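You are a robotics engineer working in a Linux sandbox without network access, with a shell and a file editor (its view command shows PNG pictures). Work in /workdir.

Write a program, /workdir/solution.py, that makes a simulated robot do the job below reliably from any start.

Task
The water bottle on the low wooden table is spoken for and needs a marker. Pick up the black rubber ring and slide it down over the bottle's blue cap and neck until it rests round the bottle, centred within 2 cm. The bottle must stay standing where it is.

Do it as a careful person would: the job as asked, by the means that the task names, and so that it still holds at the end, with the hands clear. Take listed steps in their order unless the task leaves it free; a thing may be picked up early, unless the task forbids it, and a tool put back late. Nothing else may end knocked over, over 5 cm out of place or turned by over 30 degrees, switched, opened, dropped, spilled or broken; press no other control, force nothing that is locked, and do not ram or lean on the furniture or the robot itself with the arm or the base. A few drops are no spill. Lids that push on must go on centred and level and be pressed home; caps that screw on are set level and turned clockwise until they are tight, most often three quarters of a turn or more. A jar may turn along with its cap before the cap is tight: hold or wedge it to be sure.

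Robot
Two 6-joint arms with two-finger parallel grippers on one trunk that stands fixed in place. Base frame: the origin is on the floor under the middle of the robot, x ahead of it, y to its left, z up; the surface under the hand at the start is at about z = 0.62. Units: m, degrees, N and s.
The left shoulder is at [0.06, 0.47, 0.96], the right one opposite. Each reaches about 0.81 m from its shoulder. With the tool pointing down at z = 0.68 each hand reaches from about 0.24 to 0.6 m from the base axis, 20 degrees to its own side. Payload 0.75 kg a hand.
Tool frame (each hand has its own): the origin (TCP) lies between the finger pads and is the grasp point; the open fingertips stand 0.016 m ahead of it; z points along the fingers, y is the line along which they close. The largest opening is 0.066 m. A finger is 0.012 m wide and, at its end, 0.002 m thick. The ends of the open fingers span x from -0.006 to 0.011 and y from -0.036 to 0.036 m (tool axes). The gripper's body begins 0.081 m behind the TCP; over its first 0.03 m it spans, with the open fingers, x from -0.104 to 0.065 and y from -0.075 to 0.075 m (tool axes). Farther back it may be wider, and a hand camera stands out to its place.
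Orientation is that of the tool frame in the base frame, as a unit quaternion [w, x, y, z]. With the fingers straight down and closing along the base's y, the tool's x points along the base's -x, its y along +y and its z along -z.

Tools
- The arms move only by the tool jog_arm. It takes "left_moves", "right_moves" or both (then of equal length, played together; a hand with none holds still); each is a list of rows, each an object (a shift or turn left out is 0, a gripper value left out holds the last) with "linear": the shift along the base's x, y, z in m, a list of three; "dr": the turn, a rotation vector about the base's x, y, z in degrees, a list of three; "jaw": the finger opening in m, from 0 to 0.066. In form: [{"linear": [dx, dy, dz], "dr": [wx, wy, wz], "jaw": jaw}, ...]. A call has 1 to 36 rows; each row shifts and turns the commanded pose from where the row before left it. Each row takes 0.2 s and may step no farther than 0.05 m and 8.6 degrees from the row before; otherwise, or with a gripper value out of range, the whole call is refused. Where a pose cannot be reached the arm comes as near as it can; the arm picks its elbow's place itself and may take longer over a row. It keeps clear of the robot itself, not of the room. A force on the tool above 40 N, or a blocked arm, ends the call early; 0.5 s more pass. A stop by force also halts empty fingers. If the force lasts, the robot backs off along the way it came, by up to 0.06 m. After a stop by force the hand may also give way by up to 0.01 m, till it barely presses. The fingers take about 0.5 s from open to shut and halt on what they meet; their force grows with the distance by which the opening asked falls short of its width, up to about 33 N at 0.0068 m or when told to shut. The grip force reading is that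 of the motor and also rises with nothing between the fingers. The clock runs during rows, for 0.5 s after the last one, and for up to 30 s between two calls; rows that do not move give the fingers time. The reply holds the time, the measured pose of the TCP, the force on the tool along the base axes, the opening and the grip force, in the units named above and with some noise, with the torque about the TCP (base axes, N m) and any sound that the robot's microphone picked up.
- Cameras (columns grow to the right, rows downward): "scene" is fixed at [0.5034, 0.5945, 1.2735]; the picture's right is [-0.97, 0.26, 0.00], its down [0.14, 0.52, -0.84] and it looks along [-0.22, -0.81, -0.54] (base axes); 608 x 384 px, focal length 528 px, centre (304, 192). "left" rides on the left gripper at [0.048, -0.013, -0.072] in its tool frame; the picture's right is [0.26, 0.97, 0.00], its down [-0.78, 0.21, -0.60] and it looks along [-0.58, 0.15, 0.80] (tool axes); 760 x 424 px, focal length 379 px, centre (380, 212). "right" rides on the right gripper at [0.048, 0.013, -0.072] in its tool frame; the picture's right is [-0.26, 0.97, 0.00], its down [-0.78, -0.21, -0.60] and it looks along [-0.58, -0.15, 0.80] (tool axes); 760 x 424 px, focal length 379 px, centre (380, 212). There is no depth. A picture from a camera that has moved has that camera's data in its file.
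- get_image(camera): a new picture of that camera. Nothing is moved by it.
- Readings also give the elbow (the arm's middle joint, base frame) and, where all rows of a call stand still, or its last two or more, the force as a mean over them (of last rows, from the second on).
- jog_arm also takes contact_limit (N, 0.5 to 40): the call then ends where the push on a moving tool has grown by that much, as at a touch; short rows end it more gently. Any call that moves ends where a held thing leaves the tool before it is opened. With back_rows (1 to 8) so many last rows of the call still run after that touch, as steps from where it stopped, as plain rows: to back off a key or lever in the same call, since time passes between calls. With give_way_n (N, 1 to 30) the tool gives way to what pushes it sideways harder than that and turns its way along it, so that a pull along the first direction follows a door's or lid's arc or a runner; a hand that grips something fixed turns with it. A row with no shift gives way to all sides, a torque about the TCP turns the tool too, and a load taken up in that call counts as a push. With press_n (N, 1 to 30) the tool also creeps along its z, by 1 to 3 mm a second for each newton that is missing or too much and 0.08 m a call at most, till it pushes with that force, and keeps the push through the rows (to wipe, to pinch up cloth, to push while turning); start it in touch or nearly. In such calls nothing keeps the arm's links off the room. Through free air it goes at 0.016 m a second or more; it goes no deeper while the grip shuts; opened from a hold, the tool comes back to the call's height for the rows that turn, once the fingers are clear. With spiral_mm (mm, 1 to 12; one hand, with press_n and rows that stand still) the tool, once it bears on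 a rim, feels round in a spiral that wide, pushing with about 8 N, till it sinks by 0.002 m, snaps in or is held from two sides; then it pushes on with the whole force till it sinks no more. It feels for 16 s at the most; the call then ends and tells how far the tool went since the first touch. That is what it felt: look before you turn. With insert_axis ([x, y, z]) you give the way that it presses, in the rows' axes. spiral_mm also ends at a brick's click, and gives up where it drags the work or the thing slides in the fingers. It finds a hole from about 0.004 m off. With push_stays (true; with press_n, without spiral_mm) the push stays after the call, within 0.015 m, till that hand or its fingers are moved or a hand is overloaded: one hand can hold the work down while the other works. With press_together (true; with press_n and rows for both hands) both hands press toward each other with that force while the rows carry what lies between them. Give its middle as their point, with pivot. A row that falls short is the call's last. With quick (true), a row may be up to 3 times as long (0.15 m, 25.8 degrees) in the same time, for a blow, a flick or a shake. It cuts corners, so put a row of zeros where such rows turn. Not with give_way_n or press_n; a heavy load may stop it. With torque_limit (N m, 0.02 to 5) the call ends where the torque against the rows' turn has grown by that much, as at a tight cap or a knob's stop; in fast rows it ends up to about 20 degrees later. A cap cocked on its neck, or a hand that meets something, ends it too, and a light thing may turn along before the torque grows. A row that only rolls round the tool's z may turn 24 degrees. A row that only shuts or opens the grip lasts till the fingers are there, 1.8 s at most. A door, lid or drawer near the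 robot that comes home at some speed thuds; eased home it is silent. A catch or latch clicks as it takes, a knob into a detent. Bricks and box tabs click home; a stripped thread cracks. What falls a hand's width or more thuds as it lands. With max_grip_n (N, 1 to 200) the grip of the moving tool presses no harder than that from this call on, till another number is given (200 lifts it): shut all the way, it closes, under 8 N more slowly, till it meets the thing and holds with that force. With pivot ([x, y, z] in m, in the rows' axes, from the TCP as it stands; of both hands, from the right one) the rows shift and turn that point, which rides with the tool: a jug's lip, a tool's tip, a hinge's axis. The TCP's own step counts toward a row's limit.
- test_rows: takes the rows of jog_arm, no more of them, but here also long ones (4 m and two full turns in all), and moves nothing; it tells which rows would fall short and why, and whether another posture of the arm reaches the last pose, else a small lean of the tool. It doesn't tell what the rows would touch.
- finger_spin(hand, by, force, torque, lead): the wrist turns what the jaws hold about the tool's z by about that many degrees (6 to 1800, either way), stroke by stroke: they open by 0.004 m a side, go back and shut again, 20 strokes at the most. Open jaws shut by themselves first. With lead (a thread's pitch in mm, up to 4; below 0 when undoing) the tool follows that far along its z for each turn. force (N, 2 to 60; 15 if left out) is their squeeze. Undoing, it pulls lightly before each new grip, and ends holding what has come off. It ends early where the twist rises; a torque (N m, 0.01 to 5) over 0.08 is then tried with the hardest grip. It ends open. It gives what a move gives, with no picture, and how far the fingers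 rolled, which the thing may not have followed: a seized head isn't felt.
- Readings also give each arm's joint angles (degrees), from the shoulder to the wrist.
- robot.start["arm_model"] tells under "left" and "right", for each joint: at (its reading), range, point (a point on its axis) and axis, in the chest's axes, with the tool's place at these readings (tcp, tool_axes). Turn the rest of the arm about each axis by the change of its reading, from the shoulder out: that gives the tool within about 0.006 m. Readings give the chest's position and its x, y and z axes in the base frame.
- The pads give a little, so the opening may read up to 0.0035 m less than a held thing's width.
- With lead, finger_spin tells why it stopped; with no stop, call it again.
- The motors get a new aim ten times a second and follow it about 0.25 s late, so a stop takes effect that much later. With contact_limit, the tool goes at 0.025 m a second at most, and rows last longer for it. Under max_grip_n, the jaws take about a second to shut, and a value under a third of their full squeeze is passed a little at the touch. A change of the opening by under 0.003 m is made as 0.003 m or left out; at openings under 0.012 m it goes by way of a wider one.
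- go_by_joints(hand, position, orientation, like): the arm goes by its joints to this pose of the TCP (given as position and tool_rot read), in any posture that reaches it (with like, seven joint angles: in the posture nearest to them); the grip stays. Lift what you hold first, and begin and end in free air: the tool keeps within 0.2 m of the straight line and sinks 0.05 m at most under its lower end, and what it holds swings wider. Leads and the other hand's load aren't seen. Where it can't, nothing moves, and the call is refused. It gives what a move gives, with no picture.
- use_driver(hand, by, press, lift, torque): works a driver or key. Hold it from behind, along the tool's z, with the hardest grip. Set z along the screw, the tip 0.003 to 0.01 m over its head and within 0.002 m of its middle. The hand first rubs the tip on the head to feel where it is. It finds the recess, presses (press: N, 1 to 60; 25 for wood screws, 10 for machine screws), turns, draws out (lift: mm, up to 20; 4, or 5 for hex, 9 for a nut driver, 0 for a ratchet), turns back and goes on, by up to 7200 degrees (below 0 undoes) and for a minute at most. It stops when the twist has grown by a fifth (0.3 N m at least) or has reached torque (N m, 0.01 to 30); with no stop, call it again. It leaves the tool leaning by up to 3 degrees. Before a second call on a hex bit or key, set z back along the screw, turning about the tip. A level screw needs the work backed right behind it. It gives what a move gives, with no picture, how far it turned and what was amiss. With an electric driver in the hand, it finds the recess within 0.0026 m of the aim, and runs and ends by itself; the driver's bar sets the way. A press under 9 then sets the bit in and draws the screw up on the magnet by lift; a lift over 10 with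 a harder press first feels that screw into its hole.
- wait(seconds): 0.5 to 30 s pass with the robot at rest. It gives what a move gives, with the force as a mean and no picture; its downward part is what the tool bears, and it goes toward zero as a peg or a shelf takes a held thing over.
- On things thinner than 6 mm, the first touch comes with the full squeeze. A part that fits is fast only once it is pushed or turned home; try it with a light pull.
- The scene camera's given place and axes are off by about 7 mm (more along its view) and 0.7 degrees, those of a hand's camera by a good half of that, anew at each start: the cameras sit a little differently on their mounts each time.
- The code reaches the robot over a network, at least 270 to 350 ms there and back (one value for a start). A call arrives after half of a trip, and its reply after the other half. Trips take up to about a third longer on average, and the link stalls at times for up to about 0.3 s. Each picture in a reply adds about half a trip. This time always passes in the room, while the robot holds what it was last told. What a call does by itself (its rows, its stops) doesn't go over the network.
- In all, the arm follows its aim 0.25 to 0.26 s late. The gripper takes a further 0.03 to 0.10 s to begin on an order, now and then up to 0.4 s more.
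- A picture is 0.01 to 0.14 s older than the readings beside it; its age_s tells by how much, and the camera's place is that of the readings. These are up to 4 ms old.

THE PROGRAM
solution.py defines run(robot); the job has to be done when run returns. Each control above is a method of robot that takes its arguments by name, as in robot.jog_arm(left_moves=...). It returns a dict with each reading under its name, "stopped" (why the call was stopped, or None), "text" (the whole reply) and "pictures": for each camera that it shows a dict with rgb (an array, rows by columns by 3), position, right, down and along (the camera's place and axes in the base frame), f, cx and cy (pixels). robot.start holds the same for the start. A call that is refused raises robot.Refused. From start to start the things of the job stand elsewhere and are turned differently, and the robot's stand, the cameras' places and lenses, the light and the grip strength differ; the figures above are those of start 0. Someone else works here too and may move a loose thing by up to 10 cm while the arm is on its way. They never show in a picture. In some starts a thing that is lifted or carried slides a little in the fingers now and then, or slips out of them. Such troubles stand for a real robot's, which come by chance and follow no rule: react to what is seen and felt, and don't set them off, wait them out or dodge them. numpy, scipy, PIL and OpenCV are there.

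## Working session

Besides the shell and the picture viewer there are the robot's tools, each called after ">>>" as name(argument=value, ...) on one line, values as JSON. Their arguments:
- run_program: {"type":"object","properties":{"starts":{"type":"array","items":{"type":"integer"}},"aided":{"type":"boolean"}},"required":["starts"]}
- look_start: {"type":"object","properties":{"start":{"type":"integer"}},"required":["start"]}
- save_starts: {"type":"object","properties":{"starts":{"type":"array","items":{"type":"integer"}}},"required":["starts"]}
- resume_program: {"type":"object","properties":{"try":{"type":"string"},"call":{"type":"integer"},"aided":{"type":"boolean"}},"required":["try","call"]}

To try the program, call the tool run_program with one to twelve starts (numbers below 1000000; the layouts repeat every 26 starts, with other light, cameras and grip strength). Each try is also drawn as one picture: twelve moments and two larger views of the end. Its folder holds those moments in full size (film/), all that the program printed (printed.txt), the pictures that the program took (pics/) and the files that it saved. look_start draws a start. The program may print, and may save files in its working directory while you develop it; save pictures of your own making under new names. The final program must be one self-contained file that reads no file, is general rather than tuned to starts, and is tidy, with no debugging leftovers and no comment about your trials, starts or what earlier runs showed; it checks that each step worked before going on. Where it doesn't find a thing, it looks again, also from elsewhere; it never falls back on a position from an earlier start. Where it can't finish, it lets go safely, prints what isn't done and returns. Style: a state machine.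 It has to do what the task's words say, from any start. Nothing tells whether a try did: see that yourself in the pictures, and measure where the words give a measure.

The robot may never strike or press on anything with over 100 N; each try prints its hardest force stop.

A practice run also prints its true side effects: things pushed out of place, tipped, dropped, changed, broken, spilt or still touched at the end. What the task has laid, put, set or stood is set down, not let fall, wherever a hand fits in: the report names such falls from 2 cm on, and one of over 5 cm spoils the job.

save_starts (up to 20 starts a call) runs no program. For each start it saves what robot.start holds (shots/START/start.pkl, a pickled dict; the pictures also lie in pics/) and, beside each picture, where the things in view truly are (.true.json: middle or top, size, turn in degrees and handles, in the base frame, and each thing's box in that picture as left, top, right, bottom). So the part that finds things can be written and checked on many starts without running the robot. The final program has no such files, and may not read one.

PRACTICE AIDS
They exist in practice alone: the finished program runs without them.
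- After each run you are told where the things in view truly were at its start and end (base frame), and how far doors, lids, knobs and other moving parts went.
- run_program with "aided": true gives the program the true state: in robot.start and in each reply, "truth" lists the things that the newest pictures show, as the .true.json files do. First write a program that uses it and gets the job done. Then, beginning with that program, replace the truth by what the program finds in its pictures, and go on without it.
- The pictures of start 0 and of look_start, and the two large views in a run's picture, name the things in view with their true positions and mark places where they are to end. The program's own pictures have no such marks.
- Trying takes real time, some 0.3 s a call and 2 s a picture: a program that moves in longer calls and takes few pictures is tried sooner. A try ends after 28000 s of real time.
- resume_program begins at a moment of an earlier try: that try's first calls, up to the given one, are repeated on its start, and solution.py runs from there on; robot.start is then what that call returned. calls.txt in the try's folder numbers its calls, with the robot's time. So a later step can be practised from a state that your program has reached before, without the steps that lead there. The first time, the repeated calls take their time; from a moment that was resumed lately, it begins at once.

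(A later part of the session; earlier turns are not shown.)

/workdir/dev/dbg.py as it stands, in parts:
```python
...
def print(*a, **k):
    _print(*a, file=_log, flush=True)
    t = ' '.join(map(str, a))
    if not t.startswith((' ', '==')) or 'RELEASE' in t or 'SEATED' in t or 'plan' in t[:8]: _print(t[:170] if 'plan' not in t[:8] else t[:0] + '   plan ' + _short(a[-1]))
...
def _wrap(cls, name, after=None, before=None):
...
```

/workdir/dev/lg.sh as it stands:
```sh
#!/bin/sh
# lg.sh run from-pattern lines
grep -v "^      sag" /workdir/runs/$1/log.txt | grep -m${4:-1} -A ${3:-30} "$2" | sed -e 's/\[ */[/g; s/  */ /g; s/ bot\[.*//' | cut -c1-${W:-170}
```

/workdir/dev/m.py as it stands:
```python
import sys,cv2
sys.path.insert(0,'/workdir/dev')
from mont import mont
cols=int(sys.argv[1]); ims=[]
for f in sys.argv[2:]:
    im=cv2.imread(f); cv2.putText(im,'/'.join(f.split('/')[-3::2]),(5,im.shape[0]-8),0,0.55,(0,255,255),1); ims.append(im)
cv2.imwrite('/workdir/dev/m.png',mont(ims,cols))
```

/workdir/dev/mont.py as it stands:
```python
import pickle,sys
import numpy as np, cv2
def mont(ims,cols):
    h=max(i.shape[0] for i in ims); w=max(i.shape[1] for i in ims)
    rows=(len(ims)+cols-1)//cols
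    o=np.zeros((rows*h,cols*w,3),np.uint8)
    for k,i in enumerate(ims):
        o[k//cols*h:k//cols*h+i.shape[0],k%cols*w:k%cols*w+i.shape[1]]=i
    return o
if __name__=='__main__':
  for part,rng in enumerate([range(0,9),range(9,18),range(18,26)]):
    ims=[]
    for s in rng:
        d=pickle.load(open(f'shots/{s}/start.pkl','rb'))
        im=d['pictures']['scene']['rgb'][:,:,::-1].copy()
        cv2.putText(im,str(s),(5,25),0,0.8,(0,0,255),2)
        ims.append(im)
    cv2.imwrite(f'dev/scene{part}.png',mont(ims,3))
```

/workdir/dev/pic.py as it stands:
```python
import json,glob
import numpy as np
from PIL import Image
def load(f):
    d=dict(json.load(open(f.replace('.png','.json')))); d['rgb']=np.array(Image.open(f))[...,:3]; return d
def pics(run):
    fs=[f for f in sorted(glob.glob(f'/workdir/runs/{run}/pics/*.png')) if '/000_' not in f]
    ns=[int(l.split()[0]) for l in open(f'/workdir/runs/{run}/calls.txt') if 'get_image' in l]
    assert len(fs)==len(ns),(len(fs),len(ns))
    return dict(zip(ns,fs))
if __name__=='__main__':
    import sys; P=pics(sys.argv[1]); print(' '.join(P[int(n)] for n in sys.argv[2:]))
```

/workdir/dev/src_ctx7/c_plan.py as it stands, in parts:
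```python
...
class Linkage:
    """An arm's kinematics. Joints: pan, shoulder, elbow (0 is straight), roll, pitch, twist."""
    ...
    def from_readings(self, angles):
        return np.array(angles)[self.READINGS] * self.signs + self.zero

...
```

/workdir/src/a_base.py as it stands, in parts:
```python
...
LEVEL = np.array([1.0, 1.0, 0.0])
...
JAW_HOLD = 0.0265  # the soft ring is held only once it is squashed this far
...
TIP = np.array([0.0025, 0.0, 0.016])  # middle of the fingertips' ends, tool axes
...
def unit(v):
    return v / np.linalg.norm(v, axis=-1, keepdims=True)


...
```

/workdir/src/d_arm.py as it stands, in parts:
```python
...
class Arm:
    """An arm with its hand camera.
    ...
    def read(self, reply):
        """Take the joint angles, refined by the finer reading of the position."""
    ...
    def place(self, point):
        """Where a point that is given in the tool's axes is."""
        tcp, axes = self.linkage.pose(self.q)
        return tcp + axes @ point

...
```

```bash
cd /workdir; W=190 sh dev/lg.sh 040_start109 "== close_in #38" 60 | grep -v step | sed -e 's/dq .*F/F/'
```

```text
== close_in #38 t=59.5 ring[0.386, -0.134, 0.623] t0
 mv #39 r n6 to [378.39 -124.3 640.97] err [-0.21 0.8 -1.44] F [-9.8, -11.5, 9.8] e1.60 op 50.0
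 ring #40 [-3.18 -22.92 123.93] base [392.99 -128.19 617.93] n [-0.03 0.14] sh 0.000 sl 0.0 q 1.00 ring[0.386, -0.134, 0.623] t0
 mv #41 r n3 to [386.16 -128.3 629.28] err [-1.32 0.04 0.04] F [-9.2, -10.7, 10.2] e1.52 op 50.0
 ring #42 [-1.02 -18.46 110.51] base [392.52 -128.85 617.89] n [-0.15 -0.01] sh 0.000 sl 0.0 q 1.00 ring[0.386, -0.134, 0.623] t0
 mv #43 r n1 to [388.45 -130.71 623.68] err [0.16 -0.99 -0.64] F [-8.5, -11.2, 9.7] e1.51 op 50.0
 ring #44 [0.01 -15.81 104.61] base [392.09 -129.15 618.08] n [-0.05 0.03] sh 0.000 sl 0.0 q 1.00 ring[0.386, -0.134, 0.623] t0
 mv #45 r n1 to [389.63 -129.33 623.07] err [-0.3 0.5 0.42] F [-10.8, -13.0, 12.3] e1.51 op 50.3
 ring #46 [-0.96 -15.72 103.66] base [392.24 -129.29 617.71] n [0.06 -0.03] sh 0.000 sl 0.0 q 1.00 ring[0.386, -0.134, 0.623] t0
 mv #47 r n1 to [389.74 -129.24 623.08] err [-0.76 0.29 0.78] F [-12.6, -13.4, 13.3] e1.51 op 50.3
 ring #48 [-1.01 -15.71 103.58] base [392.27 -129.3 617.76] n [0.12 0.07] sh 0.000 sl -0.0 q 1.00 ring[0.386, -0.134, 0.623] t0
 mv #49 r n1 to [389.78 -129.22 623.08] err [-0.8 0.26 0.74] F [-12.9, -12.6, 13.7] e1.51 op 50.3
 ring #50 [-1.01 -15.71 103.54] base [392.28 -129.27 617.79] n [0.06 -0.04] sh 0.000 sl 0.0 q 1.00 ring[0.386, -0.134, 0.623] t0
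== grip #50 t=72.9 ring[0.386, -0.134, 0.623] t0
 jaw (0.0265,) 0.0252 4.3 ring[0.387, -0.135, 0.623] t2
 ring #52 [-1.17 -16.24 103.51] base [394.04 -129.95 617.89] n [-0.09 -0.02] sh 0.285 sl 0.9 q 0.91 ring[0.387, -0.135, 0.623] t2
== lift #52 t=75.8 ring[0.387, -0.135, 0.623] t2
 mv #54 r n8 to [361.27 -122.84 672.59] err [2.91 2.83 -2.82] F [8.5, 12.2, -12.3] e1.79 op 27.5
 mv #55 r n13 to [360.7 -125.28 898.21] err [2.12 0.54 -1.81] F [-0.4, -1.6, -10.5] e2.60 op 27.5
 ring #56 [-1.17 -16.24 103.51] base [362.78 -125.44 892.83] n [-0.6 0.14] sh 0.285 sl 0.9 q 0.00 ring[0.38, -0.133, 0.623] t0
 ring #56 [-1.17 -16.24 103.51] base [362.78 -125.44 892.83] n [-0.6 0.14] sh 0.285 sl 0.9 q 0.00 ring[0.38, -0.133, 0.623] t0
 ring #56 [0.46 -7.28 67.23] base [339.02 -120.84 921.34] n [-26.24 -0.84] sh 0.285 sl 0.9 q 0.04 ring[0.38, -0.133, 0.623] t0
 ring #56 [-1.17 -16.24 103.51] base [362.78 -125.44 892.83] n [19.02 0.85] sh 0.285 sl 0.9 q 0.00 ring[0.38, -0.133, 0.623] t0
 ring #56 [0.41 -6.88 67.05] base [339.08 -120.94 921.77] n [-40.03 -1.4 ] sh 0.285 sl 0.9 q 0.04 ring[0.38, -0.133, 0.623] t0
 ring #56 [-1.17 -16.24 103.51] base [362.78 -125.44 892.83] n [40.06 1.56] sh 0.285 sl 0.9 q 0.00 ring[0.38, -0.133, 0.623] t0
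Setback: the ring has left the fingers.
== recover #56 t=83.3 ring[0.38, -0.133, 0.623] t0
== survey #56 t=83.3 ring[0.38, -0.133, 0.623] t0
== choose #57 t=83.3 ring[0.38, -0.133, 0.623] t0
 plan [384.74 -123.24 622.7 ] [469.49 124.33 845. ] Plan(cost=np.float64(5.14566800281872), side='right', pick=Approach(cost=np.float64(0.16009094947017732), yaw=np.float64(46.88741840641391
== approach #57 t=83.3 ring[0.38, -0.133, 0.623] t0
 jaw (0.05,) 0.0496 0.1 ring[0.38, -0.133, 0.623] t0
 mv #59 r n15 to [367.81 -141.34 899.32] err [0.29 0.05 -0.69] F [-8.6, -8.5, 0.1] e2.59 op 49.6
 mv #61 r n6 to [367.74 -142.03 803.71] err [0.09 -0.54 3.08] F [2.9, 3.7, 7.0] e2.29 op 49.6
 mv #63 r n8 to [363.07 -145.04 679.41] err [-4.4 -3.35 0.23] F [-8.4, -9.9, 6.6] e1.42 op 49.6
 ring #65 [4.4 -42.21 161.16] base [379.55 -125.02 615.42] n [0.03 -0.19] sh 0.000 sl -0.0 q 1.00 ring[0.38, -0.133, 0.623] t0
 offset [-5.38 14.52 -2.78]
== close_in #65 t=97.7 ring[0.38, -0.133, 0.623] t0
 mv #66 r n5 to [371.48 -135.29 642.61] err [0.23 -0.85 -1.18] F [-8.0, -10.5, 9.5] e1.23 op 49.6
 ring #67 [1.18 -23.79 126.57] base [380.29 -125.77 615.29] n [0.14 -0.01] sh 0.000 sl 0.0 q 1.00 ring[0.38, -0.133, 0.623] t0
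 mv #68 r n3 to [375.45 -130.48 627.32] err [-1.28 -0.7 -0.99] F [-9.4, -10.2, 8.7] e1.16 op 49.6
 ring #69 [-0.6 -17.07 111.73] base [380.79 -126.04 615.65] n [0.12 0.13] sh 0.000 sl 0.0 q 1.00 ring[0.38, -0.133, 0.623] t0
 mv #70 r n1 to [377.71 -129.73 621.92] err [0.36 -0.26 -0.15] F [-9.7, -9.0, 10.6] e1.14 op 49.6
 ring #71 [0.11 -14.78 106.43] base [380.95 -126.26 615.26] n [-0.35 -0.18] sh 0.000 sl 0.0 q 1.00 ring[0.38, -0.133, 0.623] t0
 mv #72 r n1 to [378.82 -128.46 620.11] err [0. 0.11 0.52] F [-13.1, -14.1, 11.0] e1.14 op 49.6
 ring #73 [-0.49 -14.57 103.89] base [380.86 -126.4 615.51] n [0.25 0.22] sh 0.000 sl 0.0 q 1.00 ring[0.38, -0.133, 0.623] t0
== grip #73 t=106.8 ring[0.38, -0.133, 0.623] t0
 jaw (0.0265,) 0.0255 2.7 ring[0.382, -0.134, 0.623] t0
 ring #75 [-0.57 -14.59 103.75] base [383.64 -127.3 615.55] n [-0.01 -0.01] sh 0.283 sl 1.3 q 0.92 ring[0.382, -0.134, 0.623] t0
== lift #75 t=109.7 ring[0.382, -0.134, 0.623] t0
 mv #77 r n8 to [361.09 -140.26 676.71] err [-0.39 4.5 0.5 ] F [10.5, 10.1, -12.1] e1.31 op 25.2
```

```bash
cd /workdir; python3 - <<'E'
import json
T={}
for s in range(26):
    for t in json.load(open(f'shots/{s}/pics/000_scene.true.json'))['things']:
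        if 'ring' in t['name']: T[s]=t['centre'][:2]
open('dev/fault.py','w').write('''
# ---- fault injection, aided practice only
_RINGS = %r
_FAULT = {11: 'ring_early', 12: 'ring_late', 13: 'ring_closein', 14: 'cap_carry', 18: 'cap_lower', 19: 'cap_seat', 23: 'drop_lift', 2: 'drop_carry',
          6: 'slide', 7: 'drop_lower', 4: 'cap_early', 9: 'drop_carry'}
_F = {'name': None, 'on': True, 'n': 0}
_fr, _fcap = find_ring, find_cap
def _is_scene(v): return v.rgb.shape[1] == 608
def _away(p, q):
    d = unit((p - q) * LEVEL); return 0.08 * unit(d + np.array([d[1], -d[0], 0]))
def find_ring(view, **k):
    r = _fr(view, **k)
    if r is not None and _is_scene(view) and _F['on'] and _F['name'] in ('ring_early', 'ring_late'): r = r + _away(_F['ring'], _F['cap'])
    return r
def find_cap(view):
    r = _fcap(view)
    if r is not None and _is_scene(view) and _F['on'] and _F['name'] in ('cap_carry', 'cap_early'): r = r + np.array([-0.04, 0.075, 0])
    return r
def _fire(*names):
    if _F['on'] and _F['name'] in names:
        _F['on'] = False; print('FAULT', _F['name']); return True
def _drop(s, w=0.04):
    SPY.jog_arm(**{s.arm.side + '_moves': [{'jaw': w}] + [Arm.STILL] * (4 if w > 0.035 else 1) + [{'jaw': JAW_HOLD}] + [Arm.STILL] * 3})
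_wrap(Job, 'go_down', before=lambda s, *a: _fire('ring_early', 'cap_early'), after=lambda r, s, *a: _fire('ring_late'))
def _mlr(r, s, e, within):
    if within < 0.1 and _fire('ring_closein'): s.lying = s.lying + _away(_F['ring'], _F['cap']) / 2
_wrap(Job, 'measure_lying_ring', _mlr)
def _pp(r, s):
    if s.held is not None: _fire('cap_carry')
_wrap(Job, 'plan_put', _pp)
def _low(s):
    if _fire('cap_lower'): s.seat = s.seat + [-0.03, 0.06, 0]; s.cap = s.cap + [-0.03, 0.06, 0]
_wrap(Job, 'lower', before=_low)
def _cen(s):
    if _fire('cap_seat'): s.seat = s.seat + [-0.02, 0.03, 0]
_wrap(Job, 'centre', before=_cen)
def _mv(r, a, *x, **k):
    if JOB.held is None: return
    z = a.place(TIP)[2]
    if 0.66 < z < 0.72 and _fire('drop_lift'): _drop(JOB)
    if z > 0.88 and _fire('drop_carry'): _drop(JOB)
    if 0.66 < z < 0.72 and _fire('slide'): _drop(JOB, 0.0315)
    if JOB.seat is not None and _fire('drop_lower'): _drop(JOB)
_wrap(Arm, 'move', _mv)
_run = run
def run(robot):
    T = {('ring' if 'ring' in t['name'] else t['name']): np.array(t['centre']) for t in robot.start['truth']}
    _F['ring'], _F['cap'] = T['ring'], T['water bottle']
    _F['name'] = _FAULT.get(min(_RINGS, key=lambda k: np.linalg.norm(T['ring'][:2] - _RINGS[k])))
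    print('fault:', _F['name'])
    _run(robot)
''' % T)
E
cat > dev/build.sh <<'E'
#!/bin/sh
cd /workdir
cat src/a_base.py src/b_see.py src/c_plan.py src/d_arm.py src/e_job.py > solution.py
[ -n "$1" ] && cat dev/dbg.py >> solution.py
[ "$1" = fault ] && cat dev/fault.py >> solution.py
python3 -c "import solution" && rm -rf __pycache__ log.txt
E
sh dev/build.sh fault; python3 -c "print([52+k for k in (11,12,13,14,18,19,23,2,6,7,4,9)])"
```

```text
[63, 64, 65, 66, 70, 71, 75, 54, 58, 59, 56, 61]
```

>>> run_program(starts=[63,64,65,66,70,71,75,54,58,59,56,61], aided=true)

```text
start 63: the program ran to its end; ended at 164 s after 104 calls; force stops 0; side effects: none; picture: runs/045_start63/film.png
truly, at the start (base frame, m): rubber sealing ring middle [0.346, 0.005, 0.623], turned 155.0 degrees; water bottle middle [0.42, 0.41, 0.733], turned 156.0 degrees; copper washer middle [0.46, -0.076, 0.622], turned 90.0 degrees
truly, at the end (base frame, m): rubber sealing ring middle [0.422, 0.41, 0.848], turned -158.0 degrees; water bottle middle [0.42, 0.41, 0.733], turned 156.0 degrees; napkin middle [0.399, 0.9, 0.622], its own corners [[0.529, 0.839, 0.621], [0.527, 0.845, 0.622], [0.521, 0.841, 0.623], [0.519, 0.837, 0.624]], 26% lying open
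fault: ring_early
   plan left c2.0 yaw -111 tilt 12.5 spot None
FAULT ring_early
Setback: the ring or the bottle has moved.
   plan left c0.5 yaw -57 tilt 7.5 spot None
   RELEASE miss [ 0.5  -0.09  0.47] seatings 5 q [ -9.64  21.86 104.72   0.68  49.41   0.1 ]
   SEATED [ 2.57 -0.23 -2.33] in tool [-2.36  0.21  2.55] normal [-12.48   1.01] q 0.84  ring[0.422, 0.41, 0.848] t13 bot[0.42, 0.41] t0
The ring rests on the cap, 3 mm off the bottle's axis and 13 degrees off level. Its hole is narrower than the cap, so it has not gone down the neck.
end 104 163.9  ring[0.422, 0.41, 0.848] t13 bot[0.42, 0.41] t0

start 64: the program ran to its end; ended at 138 s after 86 calls; force stops 0; side effects: none; picture: runs/045_start64/film.png
truly, at the start (base frame, m): rubber sealing ring middle [0.4, 0.089, 0.623], turned 18.0 degrees; water bottle middle [0.324, 0.18, 0.733], turned 28.0 degrees
truly, at the end (base frame, m): rubber sealing ring middle [0.325, 0.18, 0.849], turned -5.0 degrees; water bottle middle [0.324, 0.18, 0.733], turned 28.0 degrees; napkin middle [0.349, 0.9, 0.622], its own corners [[0.479, 0.839, 0.621], [0.477, 0.845, 0.622], [0.471, 0.841, 0.623], [0.469, 0.837, 0.624]], 26% lying open
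fault: ring_late
   plan left c2.2 yaw -40 tilt 15.0 spot None
FAULT ring_late
Setback: the plan does not suit the place where the ring truly lies.
   plan left c1.2 yaw -18 tilt 2.5 spot None
Setback: the ring or the bottle has moved.
   plan left c1.1 yaw -19 tilt -2.5 spot None
   RELEASE miss [0.09 0.16 0.18] seatings 3 q [-49.44  30.65  92.06   3.93  60.35  -5.1 ]
   SEATED [ 0.34  0.27 -0.61] in tool [-0.1   0.43  0.61] normal [-1.03  1.26] q 0.89  ring[0.325, 0.18, 0.849] t1 bot[0.324, 0.18] t0
The ring rests on the cap, 0 mm off the bottle's axis and 2 degrees off level. Its hole is narrower than the cap, so it has not gone down the neck.
end 86 137.2  ring[0.325, 0.18, 0.849] t1 bot[0.324, 0.18] t0

start 65: the program ran to its end; ended at 143 s after 93 calls; force stops 0; side effects: none; picture: runs/045_start65/film.png
truly, at the start (base frame, m): rubber sealing ring middle [0.466, -0.159, 0.623], turned 102.0 degrees; water bottle middle [0.332, -0.001, 0.733], turned 84.0 degrees
truly, at the end (base frame, m): rubber sealing ring middle [0.331, -0.004, 0.848], turned 128.0 degrees; water bottle middle [0.332, -0.001, 0.733], turned 84.0 degrees
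fault: ring_closein
   plan right c0.1 yaw 38 tilt 2.5 spot None
FAULT ring_closein
Setback: the ring is not where it was.
   plan right c0.1 yaw 38 tilt 2.5 spot None
   RELEASE miss [-0.15  0.18  1.67] seatings 2 q [60.91 55.65 47.51 -0.7  74.99  2.1 ]
   SEATED [-0.84 -2.4  -1.13] in tool [ 2.46 -0.51  1.2 ] normal [10.92 -4.46] q 0.59  ring[0.331, -0.004, 0.848] t13 bot[0.332, -0.001] t0
The ring rests on the cap, 3 mm off the bottle's axis and 12 degrees off level. Its hole is narrower than the cap, so it has not gone down the neck.
end 93 142.9  ring[0.331, -0.004, 0.848] t13 bot[0.332, -0.001] t0

start 66: the program ran to its end; ended at 160 s after 106 calls; force stops 0; side effects: none; picture: runs/045_start66/film.png
truly, at the start (base frame, m): rubber sealing ring middle [0.307, -0.035, 0.623], turned -121.0 degrees; water bottle middle [0.496, 0.101, 0.733], turned 123.0 degrees; copper washer middle [0.46, -0.131, 0.622], turned 90.0 degrees
truly, at the end (base frame, m): rubber sealing ring middle [0.496, 0.101, 0.849], turned -69.0 degrees; water bottle middle [0.496, 0.101, 0.733], turned 123.0 degrees; napkin middle [0.399, 0.85, 0.622], its own corners [[0.529, 0.789, 0.621], [0.527, 0.795, 0.622], [0.521, 0.791, 0.623], [0.519, 0.787, 0.624]], 26% lying open
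fault: cap_carry
   plan left c2.8 yaw -94 tilt 15.0 spot None
Setback: the left arm was stopped: stopped in row 2 (left hand): the held thing left the tool; the commanded pose is now the measured one.
   plan left c2.4 yaw -93 tilt 15.0 spot None
FAULT cap_carry
Setback: the bottle is not where it was.
   RELEASE miss [0.06 0.1  1.32] seatings 3 q [-39.21  51.6   56.13  -1.3   59.84   0.4 ]
   SEATED [-0.42 -0.21 -0.16] in tool [ 0.23 -0.43  0.12] normal [0.57 2.12] q 0.92  ring[0.496, 0.101, 0.849] t1 bot[0.496, 0.101] t0
The ring rests on the cap, 0 mm off the bottle's axis and 2 degrees off level. Its hole is narrower than the cap, so it has not gone down the neck.
end 106 159.1  ring[0.496, 0.101, 0.849] t1 bot[0.496, 0.101] t0

start 70: the program ran to its end; ended at 163 s after 112 calls; force stops 0; side effects: none; picture: runs/045_start70/film.png
truly, at the start (base frame, m): rubber sealing ring middle [0.384, 0.006, 0.623], turned -58.0 degrees; water bottle middle [0.557, 0.182, 0.733], turned 25.0 degrees
truly, at the end (base frame, m): rubber sealing ring middle [0.556, 0.181, 0.849], turned -35.0 degrees; water bottle middle [0.557, 0.182, 0.733], turned 25.0 degrees
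fault: cap_lower
   plan left c4.8 yaw -56 tilt 20.0 spot None
FAULT cap_lower
Setback: the cap is not where it was.
Setback: the bottle is not where it was.
   RELEASE miss [-0.25 -0.28  0.83] seatings 6 q [-31.1   49.51  60.52   3.4   52.27  -2.5 ]
   SEATED [-1.21 -1.44 -1.63] in tool [ 0.84 -1.84  1.44] normal [ 1.48 -5.56] q 0.83  ring[0.556, 0.181, 0.849] t6 bot[0.557, 0.182] t0
The ring rests on the cap, 2 mm off the bottle's axis and 6 degrees off level. Its hole is narrower than the cap, so it has not gone down the neck.
end 112 162.7  ring[0.556, 0.181, 0.849] t6 bot[0.557, 0.182] t0

start 71: the program ran to its end; ended at 159 s after 94 calls; force stops 0; side effects: none; picture: runs/045_start71/film.png
truly, at the start (base frame, m): rubber sealing ring middle [0.439, -0.006, 0.623], turned 52.0 degrees; water bottle middle [0.343, 0.124, 0.733], turned -100.0 degrees
truly, at the end (base frame, m): rubber sealing ring middle [0.342, 0.126, 0.848], turned 49.0 degrees; water bottle middle [0.343, 0.124, 0.733], turned -101.0 degrees; napkin middle [0.349, 1.0, 0.622], its own corners [[0.479, 0.939, 0.621], [0.477, 0.945, 0.622], [0.471, 0.941, 0.623], [0.469, 0.937, 0.624]], 26% lying open
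fault: cap_seat
   plan right c7.4 yaw 65 tilt 25.0 spot None
FAULT cap_seat
Setback: the cap is not under the ring.
   RELEASE miss [-0.25 -0.01 -0.02] seatings 2 q [64.39 65.3  31.82  1.4  58.23 -0.3 ]
   SEATED [-0.57  2.53 -1.87] in tool [-1.14  1.62  2.51] normal [-10.2   12.73] q 0.55  ring[0.342, 0.126, 0.848] t17 bot[0.343, 0.124] t0
The ring rests on the cap, 3 mm off the bottle's axis and 17 degrees off level. Its hole is narrower than the cap, so it has not gone down the neck.
end 94 158.7  ring[0.342, 0.126, 0.848] t17 bot[0.343, 0.124] t0

start 75: the program ran to its end; ended at 173 s after 113 calls; force stops 3, the hardest at 40 N; side effects: none; picture: runs/045_start75/film.png
truly, at the start (base frame, m): rubber sealing ring middle [0.365, 0.075, 0.623], turned 25.0 degrees; water bottle middle [0.303, 0.319, 0.733], turned 91.0 degrees; copper washer middle [0.41, -0.051, 0.622], turned 90.0 degrees
truly, at the end (base frame, m): rubber sealing ring middle [0.306, 0.318, 0.848], turned 41.0 degrees; water bottle middle [0.303, 0.319, 0.733], turned 91.0 degrees; napkin middle [0.349, 0.9, 0.622], its own corners [[0.479, 0.839, 0.621], [0.477, 0.845, 0.622], [0.471, 0.841, 0.623], [0.469, 0.837, 0.624]], 26% lying open
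fault: drop_lift
   plan left c0.0 yaw -53 tilt -2.5 spot None
Setback: the right arm was stopped: stopped in row 3 (right hand): the force on the tool passed its limit at 40 N (the readings are from after the stop); the commanded po
   plan left c0.0 yaw -54 tilt -2.5 spot None
Setback: the right arm was stopped: stopped in row 4 (right hand): the force on the tool passed its limit at 40 N (the readings are from after the stop); the commanded po
   plan left c0.0 yaw -54 tilt -2.5 spot None
Setback: the right arm was stopped: stopped in row 4 (right hand): the force on the tool passed its limit at 40 N (the readings are from after the stop); the commanded po
   plan left c0.0 yaw -54 tilt -2.5 spot None
FAULT drop_lift
Setback: the ring has left the fingers.
   plan left c0.0 yaw -53 tilt -2.5 spot None
   RELEASE miss [ 0.36 -0.2   0.92] seatings 4 q [-33.14  18.86 110.8    3.28  60.96  -3.6 ]
   SEATED [ 2.72 -0.67 -1.54] in tool [-2.91  0.84  1.03] normal [-14.15   1.76] q 0.78  ring[0.306, 0.318, 0.848] t15 bot[0.303, 0.319] t0
The ring rests on the cap, 3 mm off the bottle's axis and 14 degrees off level. Its hole is narrower than the cap, so it has not gone down the neck.
end 113 171.9  ring[0.306, 0.318, 0.848] t15 bot[0.303, 0.319] t0

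start 54: the program ran to its end; ended at 157 s after 98 calls; force stops 0; side effects: none; picture: runs/045_start54/film.png
truly, at the start (base frame, m): rubber sealing ring middle [0.339, 0.007, 0.623], turned 46.0 degrees; water bottle middle [0.361, -0.1, 0.733], turned 115.0 degrees; copper washer middle [0.52, 0.11, 0.622], turned -135.0 degrees
truly, at the end (base frame, m): rubber sealing ring middle [0.36, -0.099, 0.848], turned 12.0 degrees; water bottle middle [0.361, -0.1, 0.733], turned 115.0 degrees
fault: drop_carry
   plan left c7.8 yaw 75 tilt -32.5 spot None
FAULT drop_carry
Setback: the ring has left the fingers.
   plan left c6.8 yaw 62 tilt -30.0 spot None
   RELEASE miss [-0.37  0.06  1.57] seatings 2 q [ -58.03   59.85   45.77  -18.81   50.08 -134.1 ]
   SEATED [-1.14  1.11 -1.1 ] in tool [-1.44  1.23  0.4 ] normal [-6.78  6.94] q 0.94  ring[0.36, -0.099, 0.848] t170 bot[0.361, -0.1] t0
The ring rests on the cap, 2 mm off the bottle's axis and 10 degrees off level. Its hole is narrower than the cap, so it has not gone down the neck.
end 98 156.6  ring[0.36, -0.099, 0.848] t170 bot[0.361, -0.1] t0

start 58: the program ran to its end; ended at 249 s after 132 calls; force stops 0; side effects: none; picture: runs/045_start58/film.png
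truly, at the start (base frame, m): rubber sealing ring middle [0.474, 0.153, 0.623], turned 143.0 degrees; water bottle middle [0.397, 0.176, 0.733], turned 6.0 degrees; copper washer middle [0.46, -0.129, 0.622], turned 90.0 degrees
truly, at the end (base frame, m): rubber sealing ring middle [0.398, 0.175, 0.849], turned 99.0 degrees; water bottle middle [0.397, 0.176, 0.733], turned 6.0 degrees; napkin middle [0.399, 0.85, 0.622], its own corners [[0.529, 0.79, 0.621], [0.527, 0.796, 0.622], [0.521, 0.791, 0.623], [0.518, 0.787, 0.624]], 26% lying open
fault: slide
   plan left c14.9 yaw 7 tilt -2.5 spot None
   plan left c14.9 yaw 7 tilt -2.5 spot None
   plan left c14.9 yaw 7 tilt -2.5 spot None
   plan left c14.9 yaw 7 tilt -2.5 spot None
   plan left c14.9 yaw 7 tilt -2.5 spot None
   plan left c14.9 yaw 7 tilt -2.5 spot None
   plan left c14.9 yaw 7 tilt -2.5 spot None
   plan left c14.9 yaw 7 tilt -2.5 spot None
   plan left c14.9 yaw 7 tilt -2.5 spot None
FAULT slide
Setback: the ring has left the fingers.
   plan left c15.3 yaw 7 tilt -7.5 spot None
   plan left c15.3 yaw 7 tilt -7.5 spot None
   plan left c15.3 yaw 7 tilt -7.5 spot None
   plan left c15.3 yaw 7 tilt -7.5 spot None
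   plan left c15.3 yaw 7 tilt -7.5 spot None
   plan left c15.3 yaw 7 tilt -7.5 spot None
   plan left c15.3 yaw 7 tilt -7.5 spot None
   plan left c15.3 yaw 7 tilt -7.5 spot None
   plan left c15.3 yaw 7 tilt -7.5 spot None
   RELEASE miss [-0.04 -0.2   0.76] seatings 1 q [-40.84  42.86  71.01  -1.37  74.82   0.5 ]
   SEATED [ 1.   -0.98 -1.34] in tool [-1.62 -0.1   1.07] normal [-5.21 -1.4 ] q 0.94  ring[0.398, 0.175, 0.849] t6 bot[0.397, 0.176] t0
The ring rests on the cap, 1 mm off the bottle's axis and 5 degrees off level. Its hole is narrower than the cap, so it has not gone down the neck.
end 132 248.6  ring[0.398, 0.175, 0.849] t6 bot[0.397, 0.176] t0

start 59: the program ran to its end; ended at 136 s after 69 calls; force stops 0; side effects: sealring on the floor; sealring was dropped, not set down; picture: runs/045_start59/film.png
truly, at the start (base frame, m): rubber sealing ring middle [0.418, 0.02, 0.623], turned -10.0 degrees; water bottle middle [0.319, 0.191, 0.733], turned -60.0 degrees; copper washer middle [0.355, -0.2, 0.622], turned 90.0 degrees
truly, at the end (base frame, m): water bottle middle [0.319, 0.191, 0.733], turned -60.0 degrees; napkin middle [0.449, 0.9, 0.622], its own corners [[0.579, 0.84, 0.621], [0.577, 0.846, 0.622], [0.571, 0.841, 0.623], [0.568, 0.837, 0.624]], 26% lying open
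fault: drop_lower
   plan left c1.6 yaw -51 tilt 12.5 spot None
FAULT drop_lower
Setback: the ring has left the fingers.
   RELEASE miss [ -2.3  -11.1   40.65] seatings 0 q [-49.1   16.19 104.66   0.8   45.29  -1.3 ]
   SEATED [  7.95  -6.43 -34.08] in tool [-2.68  1.58 35.45] normal [-9.85  3.37] q 0.34  ring[0.054, 0.568, 0.003] t0 bot[0.319, 0.191] t0
Setback: the ring is not on the cap.
The ring is nowhere to be seen on the table.
Not done: the ring is not on the bottle.
end 69 135.6  bot[0.319, 0.191] t0

start 56: the program ran to its end; ended at 120 s after 73 calls; force stops 0; side effects: none; picture: runs/045_start56/film.png
truly, at the start (base frame, m): rubber sealing ring middle [0.312, 0.096, 0.623], turned -128.0 degrees; water bottle middle [0.281, 0.175, 0.733], turned 70.0 degrees; copper washer middle [0.41, -0.077, 0.622], turned 90.0 degrees
truly, at the end (base frame, m): rubber sealing ring middle [0.281, 0.174, 0.849], turned -138.0 degrees; water bottle middle [0.281, 0.175, 0.733], turned 70.0 degrees
fault: cap_early
   plan left c3.4 yaw -59 tilt -15.0 spot None
FAULT cap_early
Setback: the ring or the bottle has moved.
   plan left c2.8 yaw -44 tilt -17.5 spot None
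   RELEASE miss [ 0.2  -0.17  0.93] seatings 2 q [-53.29  37.52  82.76   1.51  80.24  -2.1 ]
   SEATED [ 0.48 -0.34 -1.05] in tool [-0.9   0.17  0.78] normal [-0.67  0.08] q 0.69  ring[0.281, 0.174, 0.849] t1 bot[0.281, 0.175] t0
The ring rests on the cap, 1 mm off the bottle's axis and 1 degrees off level. Its hole is narrower than the cap, so it has not gone down the neck.
end 73 119.2  ring[0.281, 0.174, 0.849] t1 bot[0.281, 0.175] t0

start 61: the program ran to its end; ended at 156 s after 98 calls; force stops 0; side effects: none; picture: runs/045_start61/film.png
truly, at the start (base frame, m): rubber sealing ring middle [0.35, 0.002, 0.623], turned 135.0 degrees; water bottle middle [0.4, 0.184, 0.733], turned -10.0 degrees; copper washer middle [0.332, -0.2, 0.622], turned 90.0 degrees
truly, at the end (base frame, m): rubber sealing ring middle [0.401, 0.183, 0.849], turned 156.0 degrees; water bottle middle [0.4, 0.184, 0.733], turned -10.0 degrees; napkin middle [0.349, 0.9, 0.622], its own corners [[0.479, 0.839, 0.621], [0.477, 0.845, 0.622], [0.471, 0.841, 0.623], [0.469, 0.837, 0.624]], 26% lying open
fault: drop_carry
   plan left c0.9 yaw -59 tilt 10.0 spot None
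FAULT drop_carry
Setback: the ring has left the fingers.
   plan left c0.5 yaw -57 tilt 7.5 spot None
   RELEASE miss [ 0.14 -0.38  0.84] seatings 3 q [-39.44  35.84  83.1    1.58  60.29  -3.6 ]
   SEATED [ 0.3  -1.77 -0.61] in tool [-1.23 -1.24  0.74] normal [-8.71 -3.69] q 0.91  ring[0.401, 0.183, 0.849] t10 bot[0.4, 0.184] t0
The ring rests on the cap, 2 mm off the bottle's axis and 10 degrees off level. Its hole is narrower than the cap, so it has not gone down the neck.
end 98 155.6  ring[0.401, 0.183, 0.849] t10 bot[0.4, 0.184] t0
```

```bash
cd /workdir; head -12 runs/045_start75/calls.txt | cut -c1-330; W=260 sh dev/lg.sh 045_start75 "== survey" 24 | cut -c1-220; python3 dev/m.py 2 runs/045_start75/pics/000_scene.png $(python3 dev/pic.py 045_start75 3 6 9); W=220 sh dev/lg.sh 045_start66 "== close_in" 34 | sed -e 's/dq .*F/F/'
```

```text
1 0.7 s get_image
2 2.5 s jog_arm
3 2.9 s get_image
4 4.8 s jog_arm
5 5.1 s get_image
6 7.1 s jog_arm
7 7.5 s get_image
8 15.8 s jog_arm
9 17.8 s jog_arm
10 23.3 s jog_arm
11 23.6 s get_image
12 26.1 s jog_arm
== survey #0 t=0.0 ring[0.365, 0.075, 0.623] t0
== choose #1 t=0.0 ring[0.365, 0.075, 0.623] t0
 plan [360. 66. 622.5] [295.97 307.64 845. ] Plan(cost=np.float64(0.03494016649774264), side='left', pick=Approach(cost=np.float64(0.010000001387778783), yaw=np.float64(-53.41487028523943), tilt=np.float64(-2.5), top=arr
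== approach #1 t=0.0 ring[0.365, 0.075, 0.623] t0
Setback: the right arm was stopped: stopped in row 3 (right hand): the force on the tool passed its limit at 40 N (the readings are from after the stop); the commanded pose is now the measured one.
== recover #2 t=2.5 ring[0.365, 0.075, 0.623] t0
== survey #2 t=2.5 ring[0.365, 0.075, 0.623] t0
== choose #3 t=2.5 ring[0.365, 0.075, 0.623] t0
 plan [358.5 66. 622.5] [295.85 307.69 845. ] Plan(cost=np.float64(0.03574699868261817), side='left', pick=Approach(cost=np.float64(0.010000001387778783), yaw=np.float64(-53.552310175349184), tilt=np.float64(-2.5), top=a
== approach #3 t=2.5 ring[0.365, 0.075, 0.623] t0
Setback: the right arm was stopped: stopped in row 4 (right hand): the force on the tool passed its limit at 40 N (the readings are from after the stop); the commanded pose is now the measured one.
== recover #4 t=4.8 ring[0.365, 0.075, 0.623] t0
== survey #4 t=4.8 ring[0.365, 0.075, 0.623] t0
== choose #5 t=4.8 ring[0.365, 0.075, 0.623] t0
 plan [358.5 66. 622.5] [296.07 307.58 845. ] Plan(cost=np.float64(0.03415461920313953), side='left', pick=Approach(cost=np.float64(0.010000001387778783), yaw=np.float64(-53.552310175349184), tilt=np.float64(-2.5), top=a
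== approach #5 t=4.8 ring[0.365, 0.075, 0.623] t0
Setback: the right arm was stopped: stopped in row 4 (right hand): the force on the tool passed its limit at 40 N (the readings are from after the stop); the commanded pose is now the measured one.
== recover #6 t=7.1 ring[0.365, 0.075, 0.623] t0
== survey #6 t=7.1 ring[0.365, 0.075, 0.623] t0
== choose #7 t=7.1 ring[0.365, 0.075, 0.623] t0
 plan [358.5 66. 622.5] [295.97 307.64 845. ] Plan(cost=np.float64(0.03494016649774264), side='left', pick=Approach(cost=np.float64(0.010000001387778783), yaw=np.float64(-53.552310175349184), tilt=np.float64(-2.5), top=a
== approach #7 t=7.1 ring[0.365, 0.075, 0.623] t0
 mv #8 r n34 to [328.35 -835.83 964.43] err [-1.67 3.89 -5.61] dq [-0.17 -0.15 1.31 0.67 -0.38 -0.4 ] load [0.17 0.15 -1.31 -0.73 0.38 0.47] F [-12.7, 18.0, -6.4] e1.80 op 66.0
 jaw (0.05,) 0.0499 0.1 ring[0.365, 0.075, 0.623] t0
 mv #10 l n22 to [350.48 79.44 890.99] err [-0.43 3.21 -9.09] dq [0.19 0.86 0.35 -0.02 0.13 -0.1 ] load [0.06 -0.87 -0.35 -0.22 -0.13 0.16] F [-7.5, 10.9, 0.1] e1.55 op 49.9
== close_in #10 t=22.1 ring[0.307, -0.035, 0.623] t0
 step [5.91 -5.02 -33.84]
 mv #11 l n5 to [313.83 -14.25 640.41] err [0.53 1. -1.2 ] F [-9.6, 14.7, 7.9] e1.61 op 50.0
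 ring #12 [-0.57 -25.81 114.98] base [312.62 -17.41 622.48] n [0.12 0.03] sh 0.000 sl -0.0 q 1.00 ring[0.307, -0.035, 0.623] t0
 step [-1.31 -9.83 -13.19]
 mv #13 l n3 to [312.62 -23.73 627.72] err [0.2 0.28 0.45] F [-8.5, 16.4, 6.9] e1.00 op 50.0
 ring #14 [1.62 -21.75 99.55] base [312.15 -17.31 622.6 ] n [0.14 -0.13] sh 0.000 sl -0.0 q 0.95 ring[0.307, -0.035, 0.623] t0
 step [-0.9 -3.25 -5.74]
 mv #15 l n1 to [311.26 -23.75 622.09] err [-0.18 1.33 0.14] F [-7.1, 15.3, 9.8] e0.77 op 50.0
 ring #16 [2.65 -17.33 95.68] base [312.15 -16.96 622.67] n [0.01 -0.12] sh 0.000 sl -0.0 q 0.92 ring[0.307, -0.035, 0.623] t0
 step [0.33 -4.19 -2.44]
 mv #17 l n1 to [312.31 -26.44 619.7 ] err [1.07 -0.11 0.01] F [-9.1, 16.6, 10.5] e0.57 op 50.0
 ring #18 [1.81 -17.25 92.19] base [312.28 -17.15 622.81] n [-0.03 0.05] sh 0.000 sl -0.0 q 0.93 ring[0.307, -0.035, 0.623] t0
 step [-0.59 -1.73 0.1 ]
 mv #19 l n1 to [312.93 -27.55 620.02] err [1.03 0.12 0.2 ] F [-9.3, 18.1, 9.9] e0.55 op 50.0
 ring #20 [1.57 -18.03 91.44] base [312.27 -17.14 622.64] n [0.03 0. ] sh 0.000 sl -0.0 q 0.88 ring[0.307, -0.035, 0.623] t0
 step [-1.27 -0.61 -0.37]
 mv #21 l n1 to [312.95 -27.67 620.01] err [0.94 0.27 0.37] F [2.9, 0.2, 6.9] e0.55 op 50.2
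 ring #22 [1.61 -18.13 91.22] base [312.4 -16.94 622.63] n [-0.03 -0.02] sh 0.000 sl -0.0 q 0.88 ring[0.307, -0.035, 0.623] t0
== grip #22 t=34.7 ring[0.307, -0.035, 0.623] t0
Setback: the left arm was stopped: stopped in row 2 (left hand): the held thing left the tool; the commanded pose is now the measured one.
== recover #23 t=37.0 ring[0.304, -0.035, 0.623] t0
 jaw (0.05,) 0.0505 0.0 ring[0.304, -0.035, 0.623] t0
 mv #26 l n8 to [314.01 0.31 668.81] err [-0.35 -1.73 -4.1 ] F [9.1, -15.1, -12.5] e1.86 op 50.4
 mv #27 l n13 to [315.77 0.14 897.19] err [1.46 -2.04 -2.8 ] F [-1.4, -0.6, -8.1] e1.58 op 50.4
== survey #27 t=46.0 ring[0.304, -0.035, 0.623] t0
== choose #28 t=46.0 ring[0.304, -0.035, 0.623] t0
 plan [307.71 -26.41 618.84] [463.1 183.5 845. ] Plan(cost=np.float64(2.4232021968454904), side='left', pick=Approach(cost=np.float64(0.8607021968454905), yaw=np.float64(-93.47572584872506), tilt=np.float64(15.0), top=ar
== approach #28 t=46.0 ring[0.304, -0.035, 0.623] t0
 jaw (0.05,) 0.0504 0.1 ring[0.304, -0.035, 0.623] t0
 mv #30 l n2 to [310.57 2.95 902.12] err [0.96 -0.47 2.1 ] F [12.3, -18.9, -0.6] e1.72 op 50.4
 mv #32 l n7 to [308.92 5.54 803.41] err [-0.64 2.04 5.59] F [2.2, -2.9, 5.4] e2.06 op 50.4
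 mv #34 l n8 to [307.16 7.39 672.79] err [-2.34 3.72 -0.11] F [-6.0, 12.8, 8.4] e2.01 op 50.4
 ring #36 [1.57 -36.69 152.39] base [309.74 -17.69 622.75] n [-0.06 0.19] sh 0.000 sl 0.0 q 1.00 ring[0.304, -0.035, 0.623] t0
 offset [6.26 12.01 -2.87]Traceback (most recent call last):
  File "/workdir/dev/pic.py", line 12, in <module>
    import sys; P=pics(sys.argv[1]); print(' '.join(P[int(n)] for n in sys.argv[2:]))
                                           ~~~~~~~~^^^^^^^^^^^^^^^^^^^^^^^^^^^^^^^^^
  File "/workdir/dev/pic.py", line 12, in <genexpr>
    import sys; P=pics(sys.argv[1]); print(' '.join(P[int(n)] for n in sys.argv[2:]))
                                                    ~^^^^^^^^
KeyError: 6
```

View /workdir/dev/m.png

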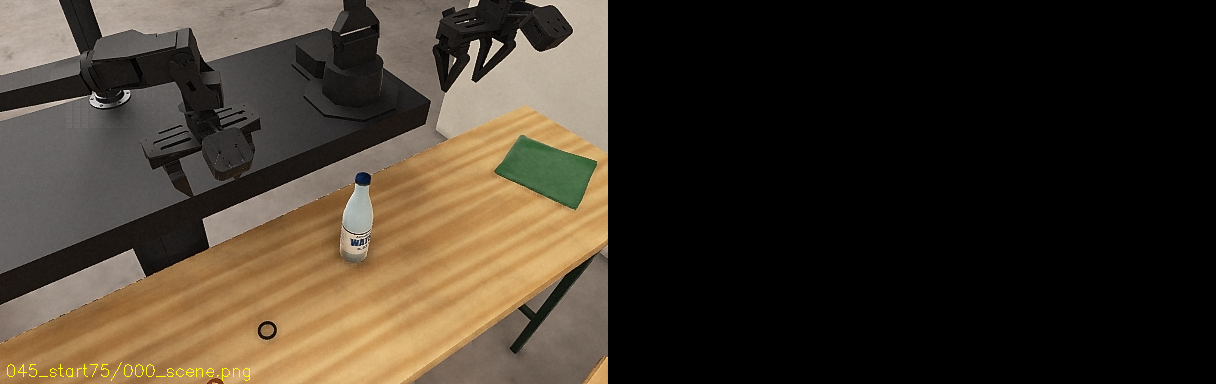

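```bash
cd /workdir; cat runs/045_start75/printed.txt | head -5; cat > dev/tstart.py <<'E'
import sys,os,pickle
exec(''.join(open(f'/workdir/src/{n}.py').read() for n in 'a_base b_see c_plan d_arm'.split()))
np.set_printoptions(precision=2,suppress=True,linewidth=200)
R=[]
for s in sorted(os.listdir('shots'),key=int):
    st=pickle.load(open(f'shots/{s}/start.pkl','rb'))
    for side in ('left','right'):
        L=Linkage(st,side); q=L.from_readings(st[side+'_joint angles']); R.append((q[2],s,side,q,np.array(st[side+'_position'])))
R.sort(key=lambda r:r[0])
for r in R[:14]+R[-3:]: print(r[1:])
print(np.percentile([r[4] for r in R],[0,5,50,95,100],axis=0))
E
python3 dev/tstart.py; cat runs/045_start75/pics/000_right.json; echo; cat runs/045_start75/pics/000_scene.json
```

```text
fault: drop_lift
   plan left c0.0 yaw -53 tilt -2.5 spot None
Setback: the right arm was stopped: stopped in row 3 (right hand): the force on the tool passed its limit at 40 N (the readings are from after the stop); the commanded po
   plan left c0.0 yaw -54 tilt -2.5 spot None
Setback: the right arm was stopped: stopped in row 4 (right hand): the force on the tool passed its limit at 40 N (the readings are from after the stop); the commanded po
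('24', 'right', array([ 58.9 ,  62.44,  14.26,   0.  , 104.2 ,  58.8 ]), array([0.35, 0.02, 0.95]))
('1025', 'right', array([ 66.7 ,  62.49,  14.31,   0.1 , 104.1 ,  66.7 ]), array([0.28, 0.05, 0.95]))
('1018', 'right', array([ 58.9 ,  62.52,  15.48,   0.  , 103.1 ,  58.7 ]), array([0.35, 0.02, 0.95]))
('1046', 'right', array([ 58.8 ,  62.57,  16.03,   0.1 , 102.5 ,  58.6 ]), array([0.35, 0.01, 0.95]))
('1051', 'right', array([ 58.8,  62.4,  16.6,   0. , 101.9,  58.6]), array([0.35, 0.01, 0.95]))
('1012', 'right', array([ 58.6 ,  62.34,  17.96,   0.  , 100.7 ,  58.5 ]), array([0.35, 0.01, 0.95]))
('1020', 'right', array([58.2 , 59.33, 23.77,  0.1 , 97.9 , 58.1 ]), array([0.35, 0.  , 0.95]))
('1037', 'right', array([66.  , 59.14, 24.06,  0.  , 97.8 , 65.9 ]), array([0.29, 0.04, 0.95]))
('11', 'right', array([58.2 , 59.03, 24.17,  0.  , 97.7 , 58.1 ]), array([0.35, 0.  , 0.95]))
('23', 'right', array([ 64.8 ,  53.82,  25.68,   0.  , 101.5 ,  64.7 ]), array([0.29, 0.02, 1.  ]))
('1047', 'right', array([ 62.4 ,  44.22,  25.88,   0.  , 110.9 ,  62.2 ]), array([ 0.29, -0.03,  1.08]))
('1055', 'right', array([ 56.8 ,  52.73,  26.87,   0.  , 101.3 ,  56.6 ]), array([ 0.35, -0.02,  1.  ]))
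('1000', 'right', array([56.8 , 52.74, 28.26,  0.  , 99.9 , 56.7 ]), array([ 0.35, -0.02,  0.99]))
('6', 'right', array([57.9 , 56.82, 28.58,  0.  , 95.7 , 57.7 ]), array([ 0.35, -0.  ,  0.95]))
('1051', 'left', array([  2.7 ,  -7.78, 101.58,  -0.1 ,  86.7 ,   2.8 ]), array([0.32, 0.48, 1.04]))
('23', 'left', array([-12.4 ,  -9.58, 105.68,  -0.1 ,  84.5 , -12.3 ]), array([0.3 , 0.42, 1.03]))
('1011', 'left', array([  1.9 ,  -5.98, 106.58,   0.  ,  79.8 ,   1.9 ]), array([0.32, 0.48, 1.01]))
[[ 0.27 -0.31  0.95]
 [ 0.28 -0.23  0.95]
 [ 0.35  0.05  1.02]
 [ 0.42  0.41  1.08]
 [ 0.48  0.48  1.08]]
{"position": [0.2364, 0.0636, 1.0235], "right": [0.2556, 0.9666, -0.0174], "down": [0.7804, -0.1956, 0.594], "along": [0.5708, -0.1654, -0.8043], "f": 379.1, "cx": 380.0, "cy": 212.0, "age_s": 0.029}
{"position": [0.7224, -0.0735, 1.3856], "right": [0.5182, 0.8553, 0.0], "down": [0.6128, -0.3713, -0.6976], "along": [-0.5967, 0.3615, -0.7164], "f": 437.4, "cx": 304.0, "cy": 192.0, "age_s": 0.03}
```

>>> save_starts(starts=[75])

```text
shots/75: start.pkl, pics/000_scene.true.json, pics/000_right.true.json, pics/000_left.true.json
```

```bash
cd /workdir; python3 dev/tstart.py | head -4; grep -H -m1 "^   mv .* r " runs/0[234]*start24/log.txt | cut -c1-260; grep -c "Setback" runs/0[234]*start24/printed.txt; python3 - <<'E'
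import pickle,numpy as np
st=pickle.load(open('shots/75/start.pkl','rb'))
print(st['arm_model']['right']['range'], st['right_joint angles'])
print(st['text'][:300])
E
grep -l "passed its limit" runs/0[234]*/printed.txt | while read f; do echo $f; grep -m1 -n "passed its limit" $f | cut -c1-120; done
```

```text
('24', 'right', array([ 58.9 ,  62.44,  14.26,   0.  , 104.2 ,  58.8 ]), array([0.35, 0.02, 0.95]))
('1025', 'right', array([ 66.7 ,  62.49,  14.31,   0.1 , 104.1 ,  66.7 ]), array([0.28, 0.05, 0.95]))
('1018', 'right', array([ 58.9 ,  62.52,  15.48,   0.  , 103.1 ,  58.7 ]), array([0.35, 0.02, 0.95]))
('1046', 'right', array([ 58.8 ,  62.57,  16.03,   0.1 , 102.5 ,  58.6 ]), array([0.35, 0.01, 0.95]))
runs/031_start24/log.txt:   mv #4 r n15 to [353.72 -97.78 905.92] err [0.45 1.05 5.9 ] dq [-0.47 -0.73  0.06  1.41 -0.26 -0.6 ] load [ 0.48  0.62 -0.72 -1.43  0.82  0.6 ] F [12.6, 16.6, -0.9] e2.46 op 50.0
1
[[-175.0, 175.0], [-104.0, 70.0], [0.0, 0.0], [2.0, 178.0], [-175.0, 175.0], [-105.0, 126.0], [-175.0, 175.0]] [66.6, 52.9, 0.0, 25.9, 0.0, 102.3, 66.5]
clock: 0.0
left_position: [0.3483, 0.4609, 1.0258]
left_tool_rot: [-0.005, 0.001, 1.0, 0.0]
left_ft_force: [0.2, 0.1, -0.1]
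left_ft_torque: [-0.05, -0.04, 0.01]
left_opening: 0.066
left_grasp_force: 0.0
left_joint angles: [1.8, -12.5, 0.0, 110.1, 0.1, 83.0, 1.6]
left_elbow: [0.0529, 0.4697, 1.2659]

runs/027_start2/printed.txt
6:Setback in verify: the left arm was stopped: stopped in row 4 (left hand): the force on the tool passed its limit at 4
runs/027_start3/printed.txt
2:Setback in close_in: the right arm was stopped: stopped in row 2 (right hand): the force on the tool passed its limit 
runs/032_start5/printed.txt
2:Setback: the right arm was stopped: stopped in row 1 (right hand): the force on the tool passed its limit at 40 N (the
runs/039_start83/printed.txt
5:Setback: the right arm was stopped: stopped in row 3 (right hand): the force on the tool passed its limit at 40 N (the
runs/040_start26/printed.txt
4:Setback: the right arm was stopped: stopped in row 1 (right hand): the force on the tool passed its limit at 52 N (the
runs/040_start34/printed.txt
3:Setback: the left arm was stopped: stopped in row 2 (left hand): the force on the tool passed its limit at 40 N (the r
runs/045_start75/printed.txt
3:Setback: the right arm was stopped: stopped in row 3 (right hand): the force on the tool passed its limit at 40 N (the
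```

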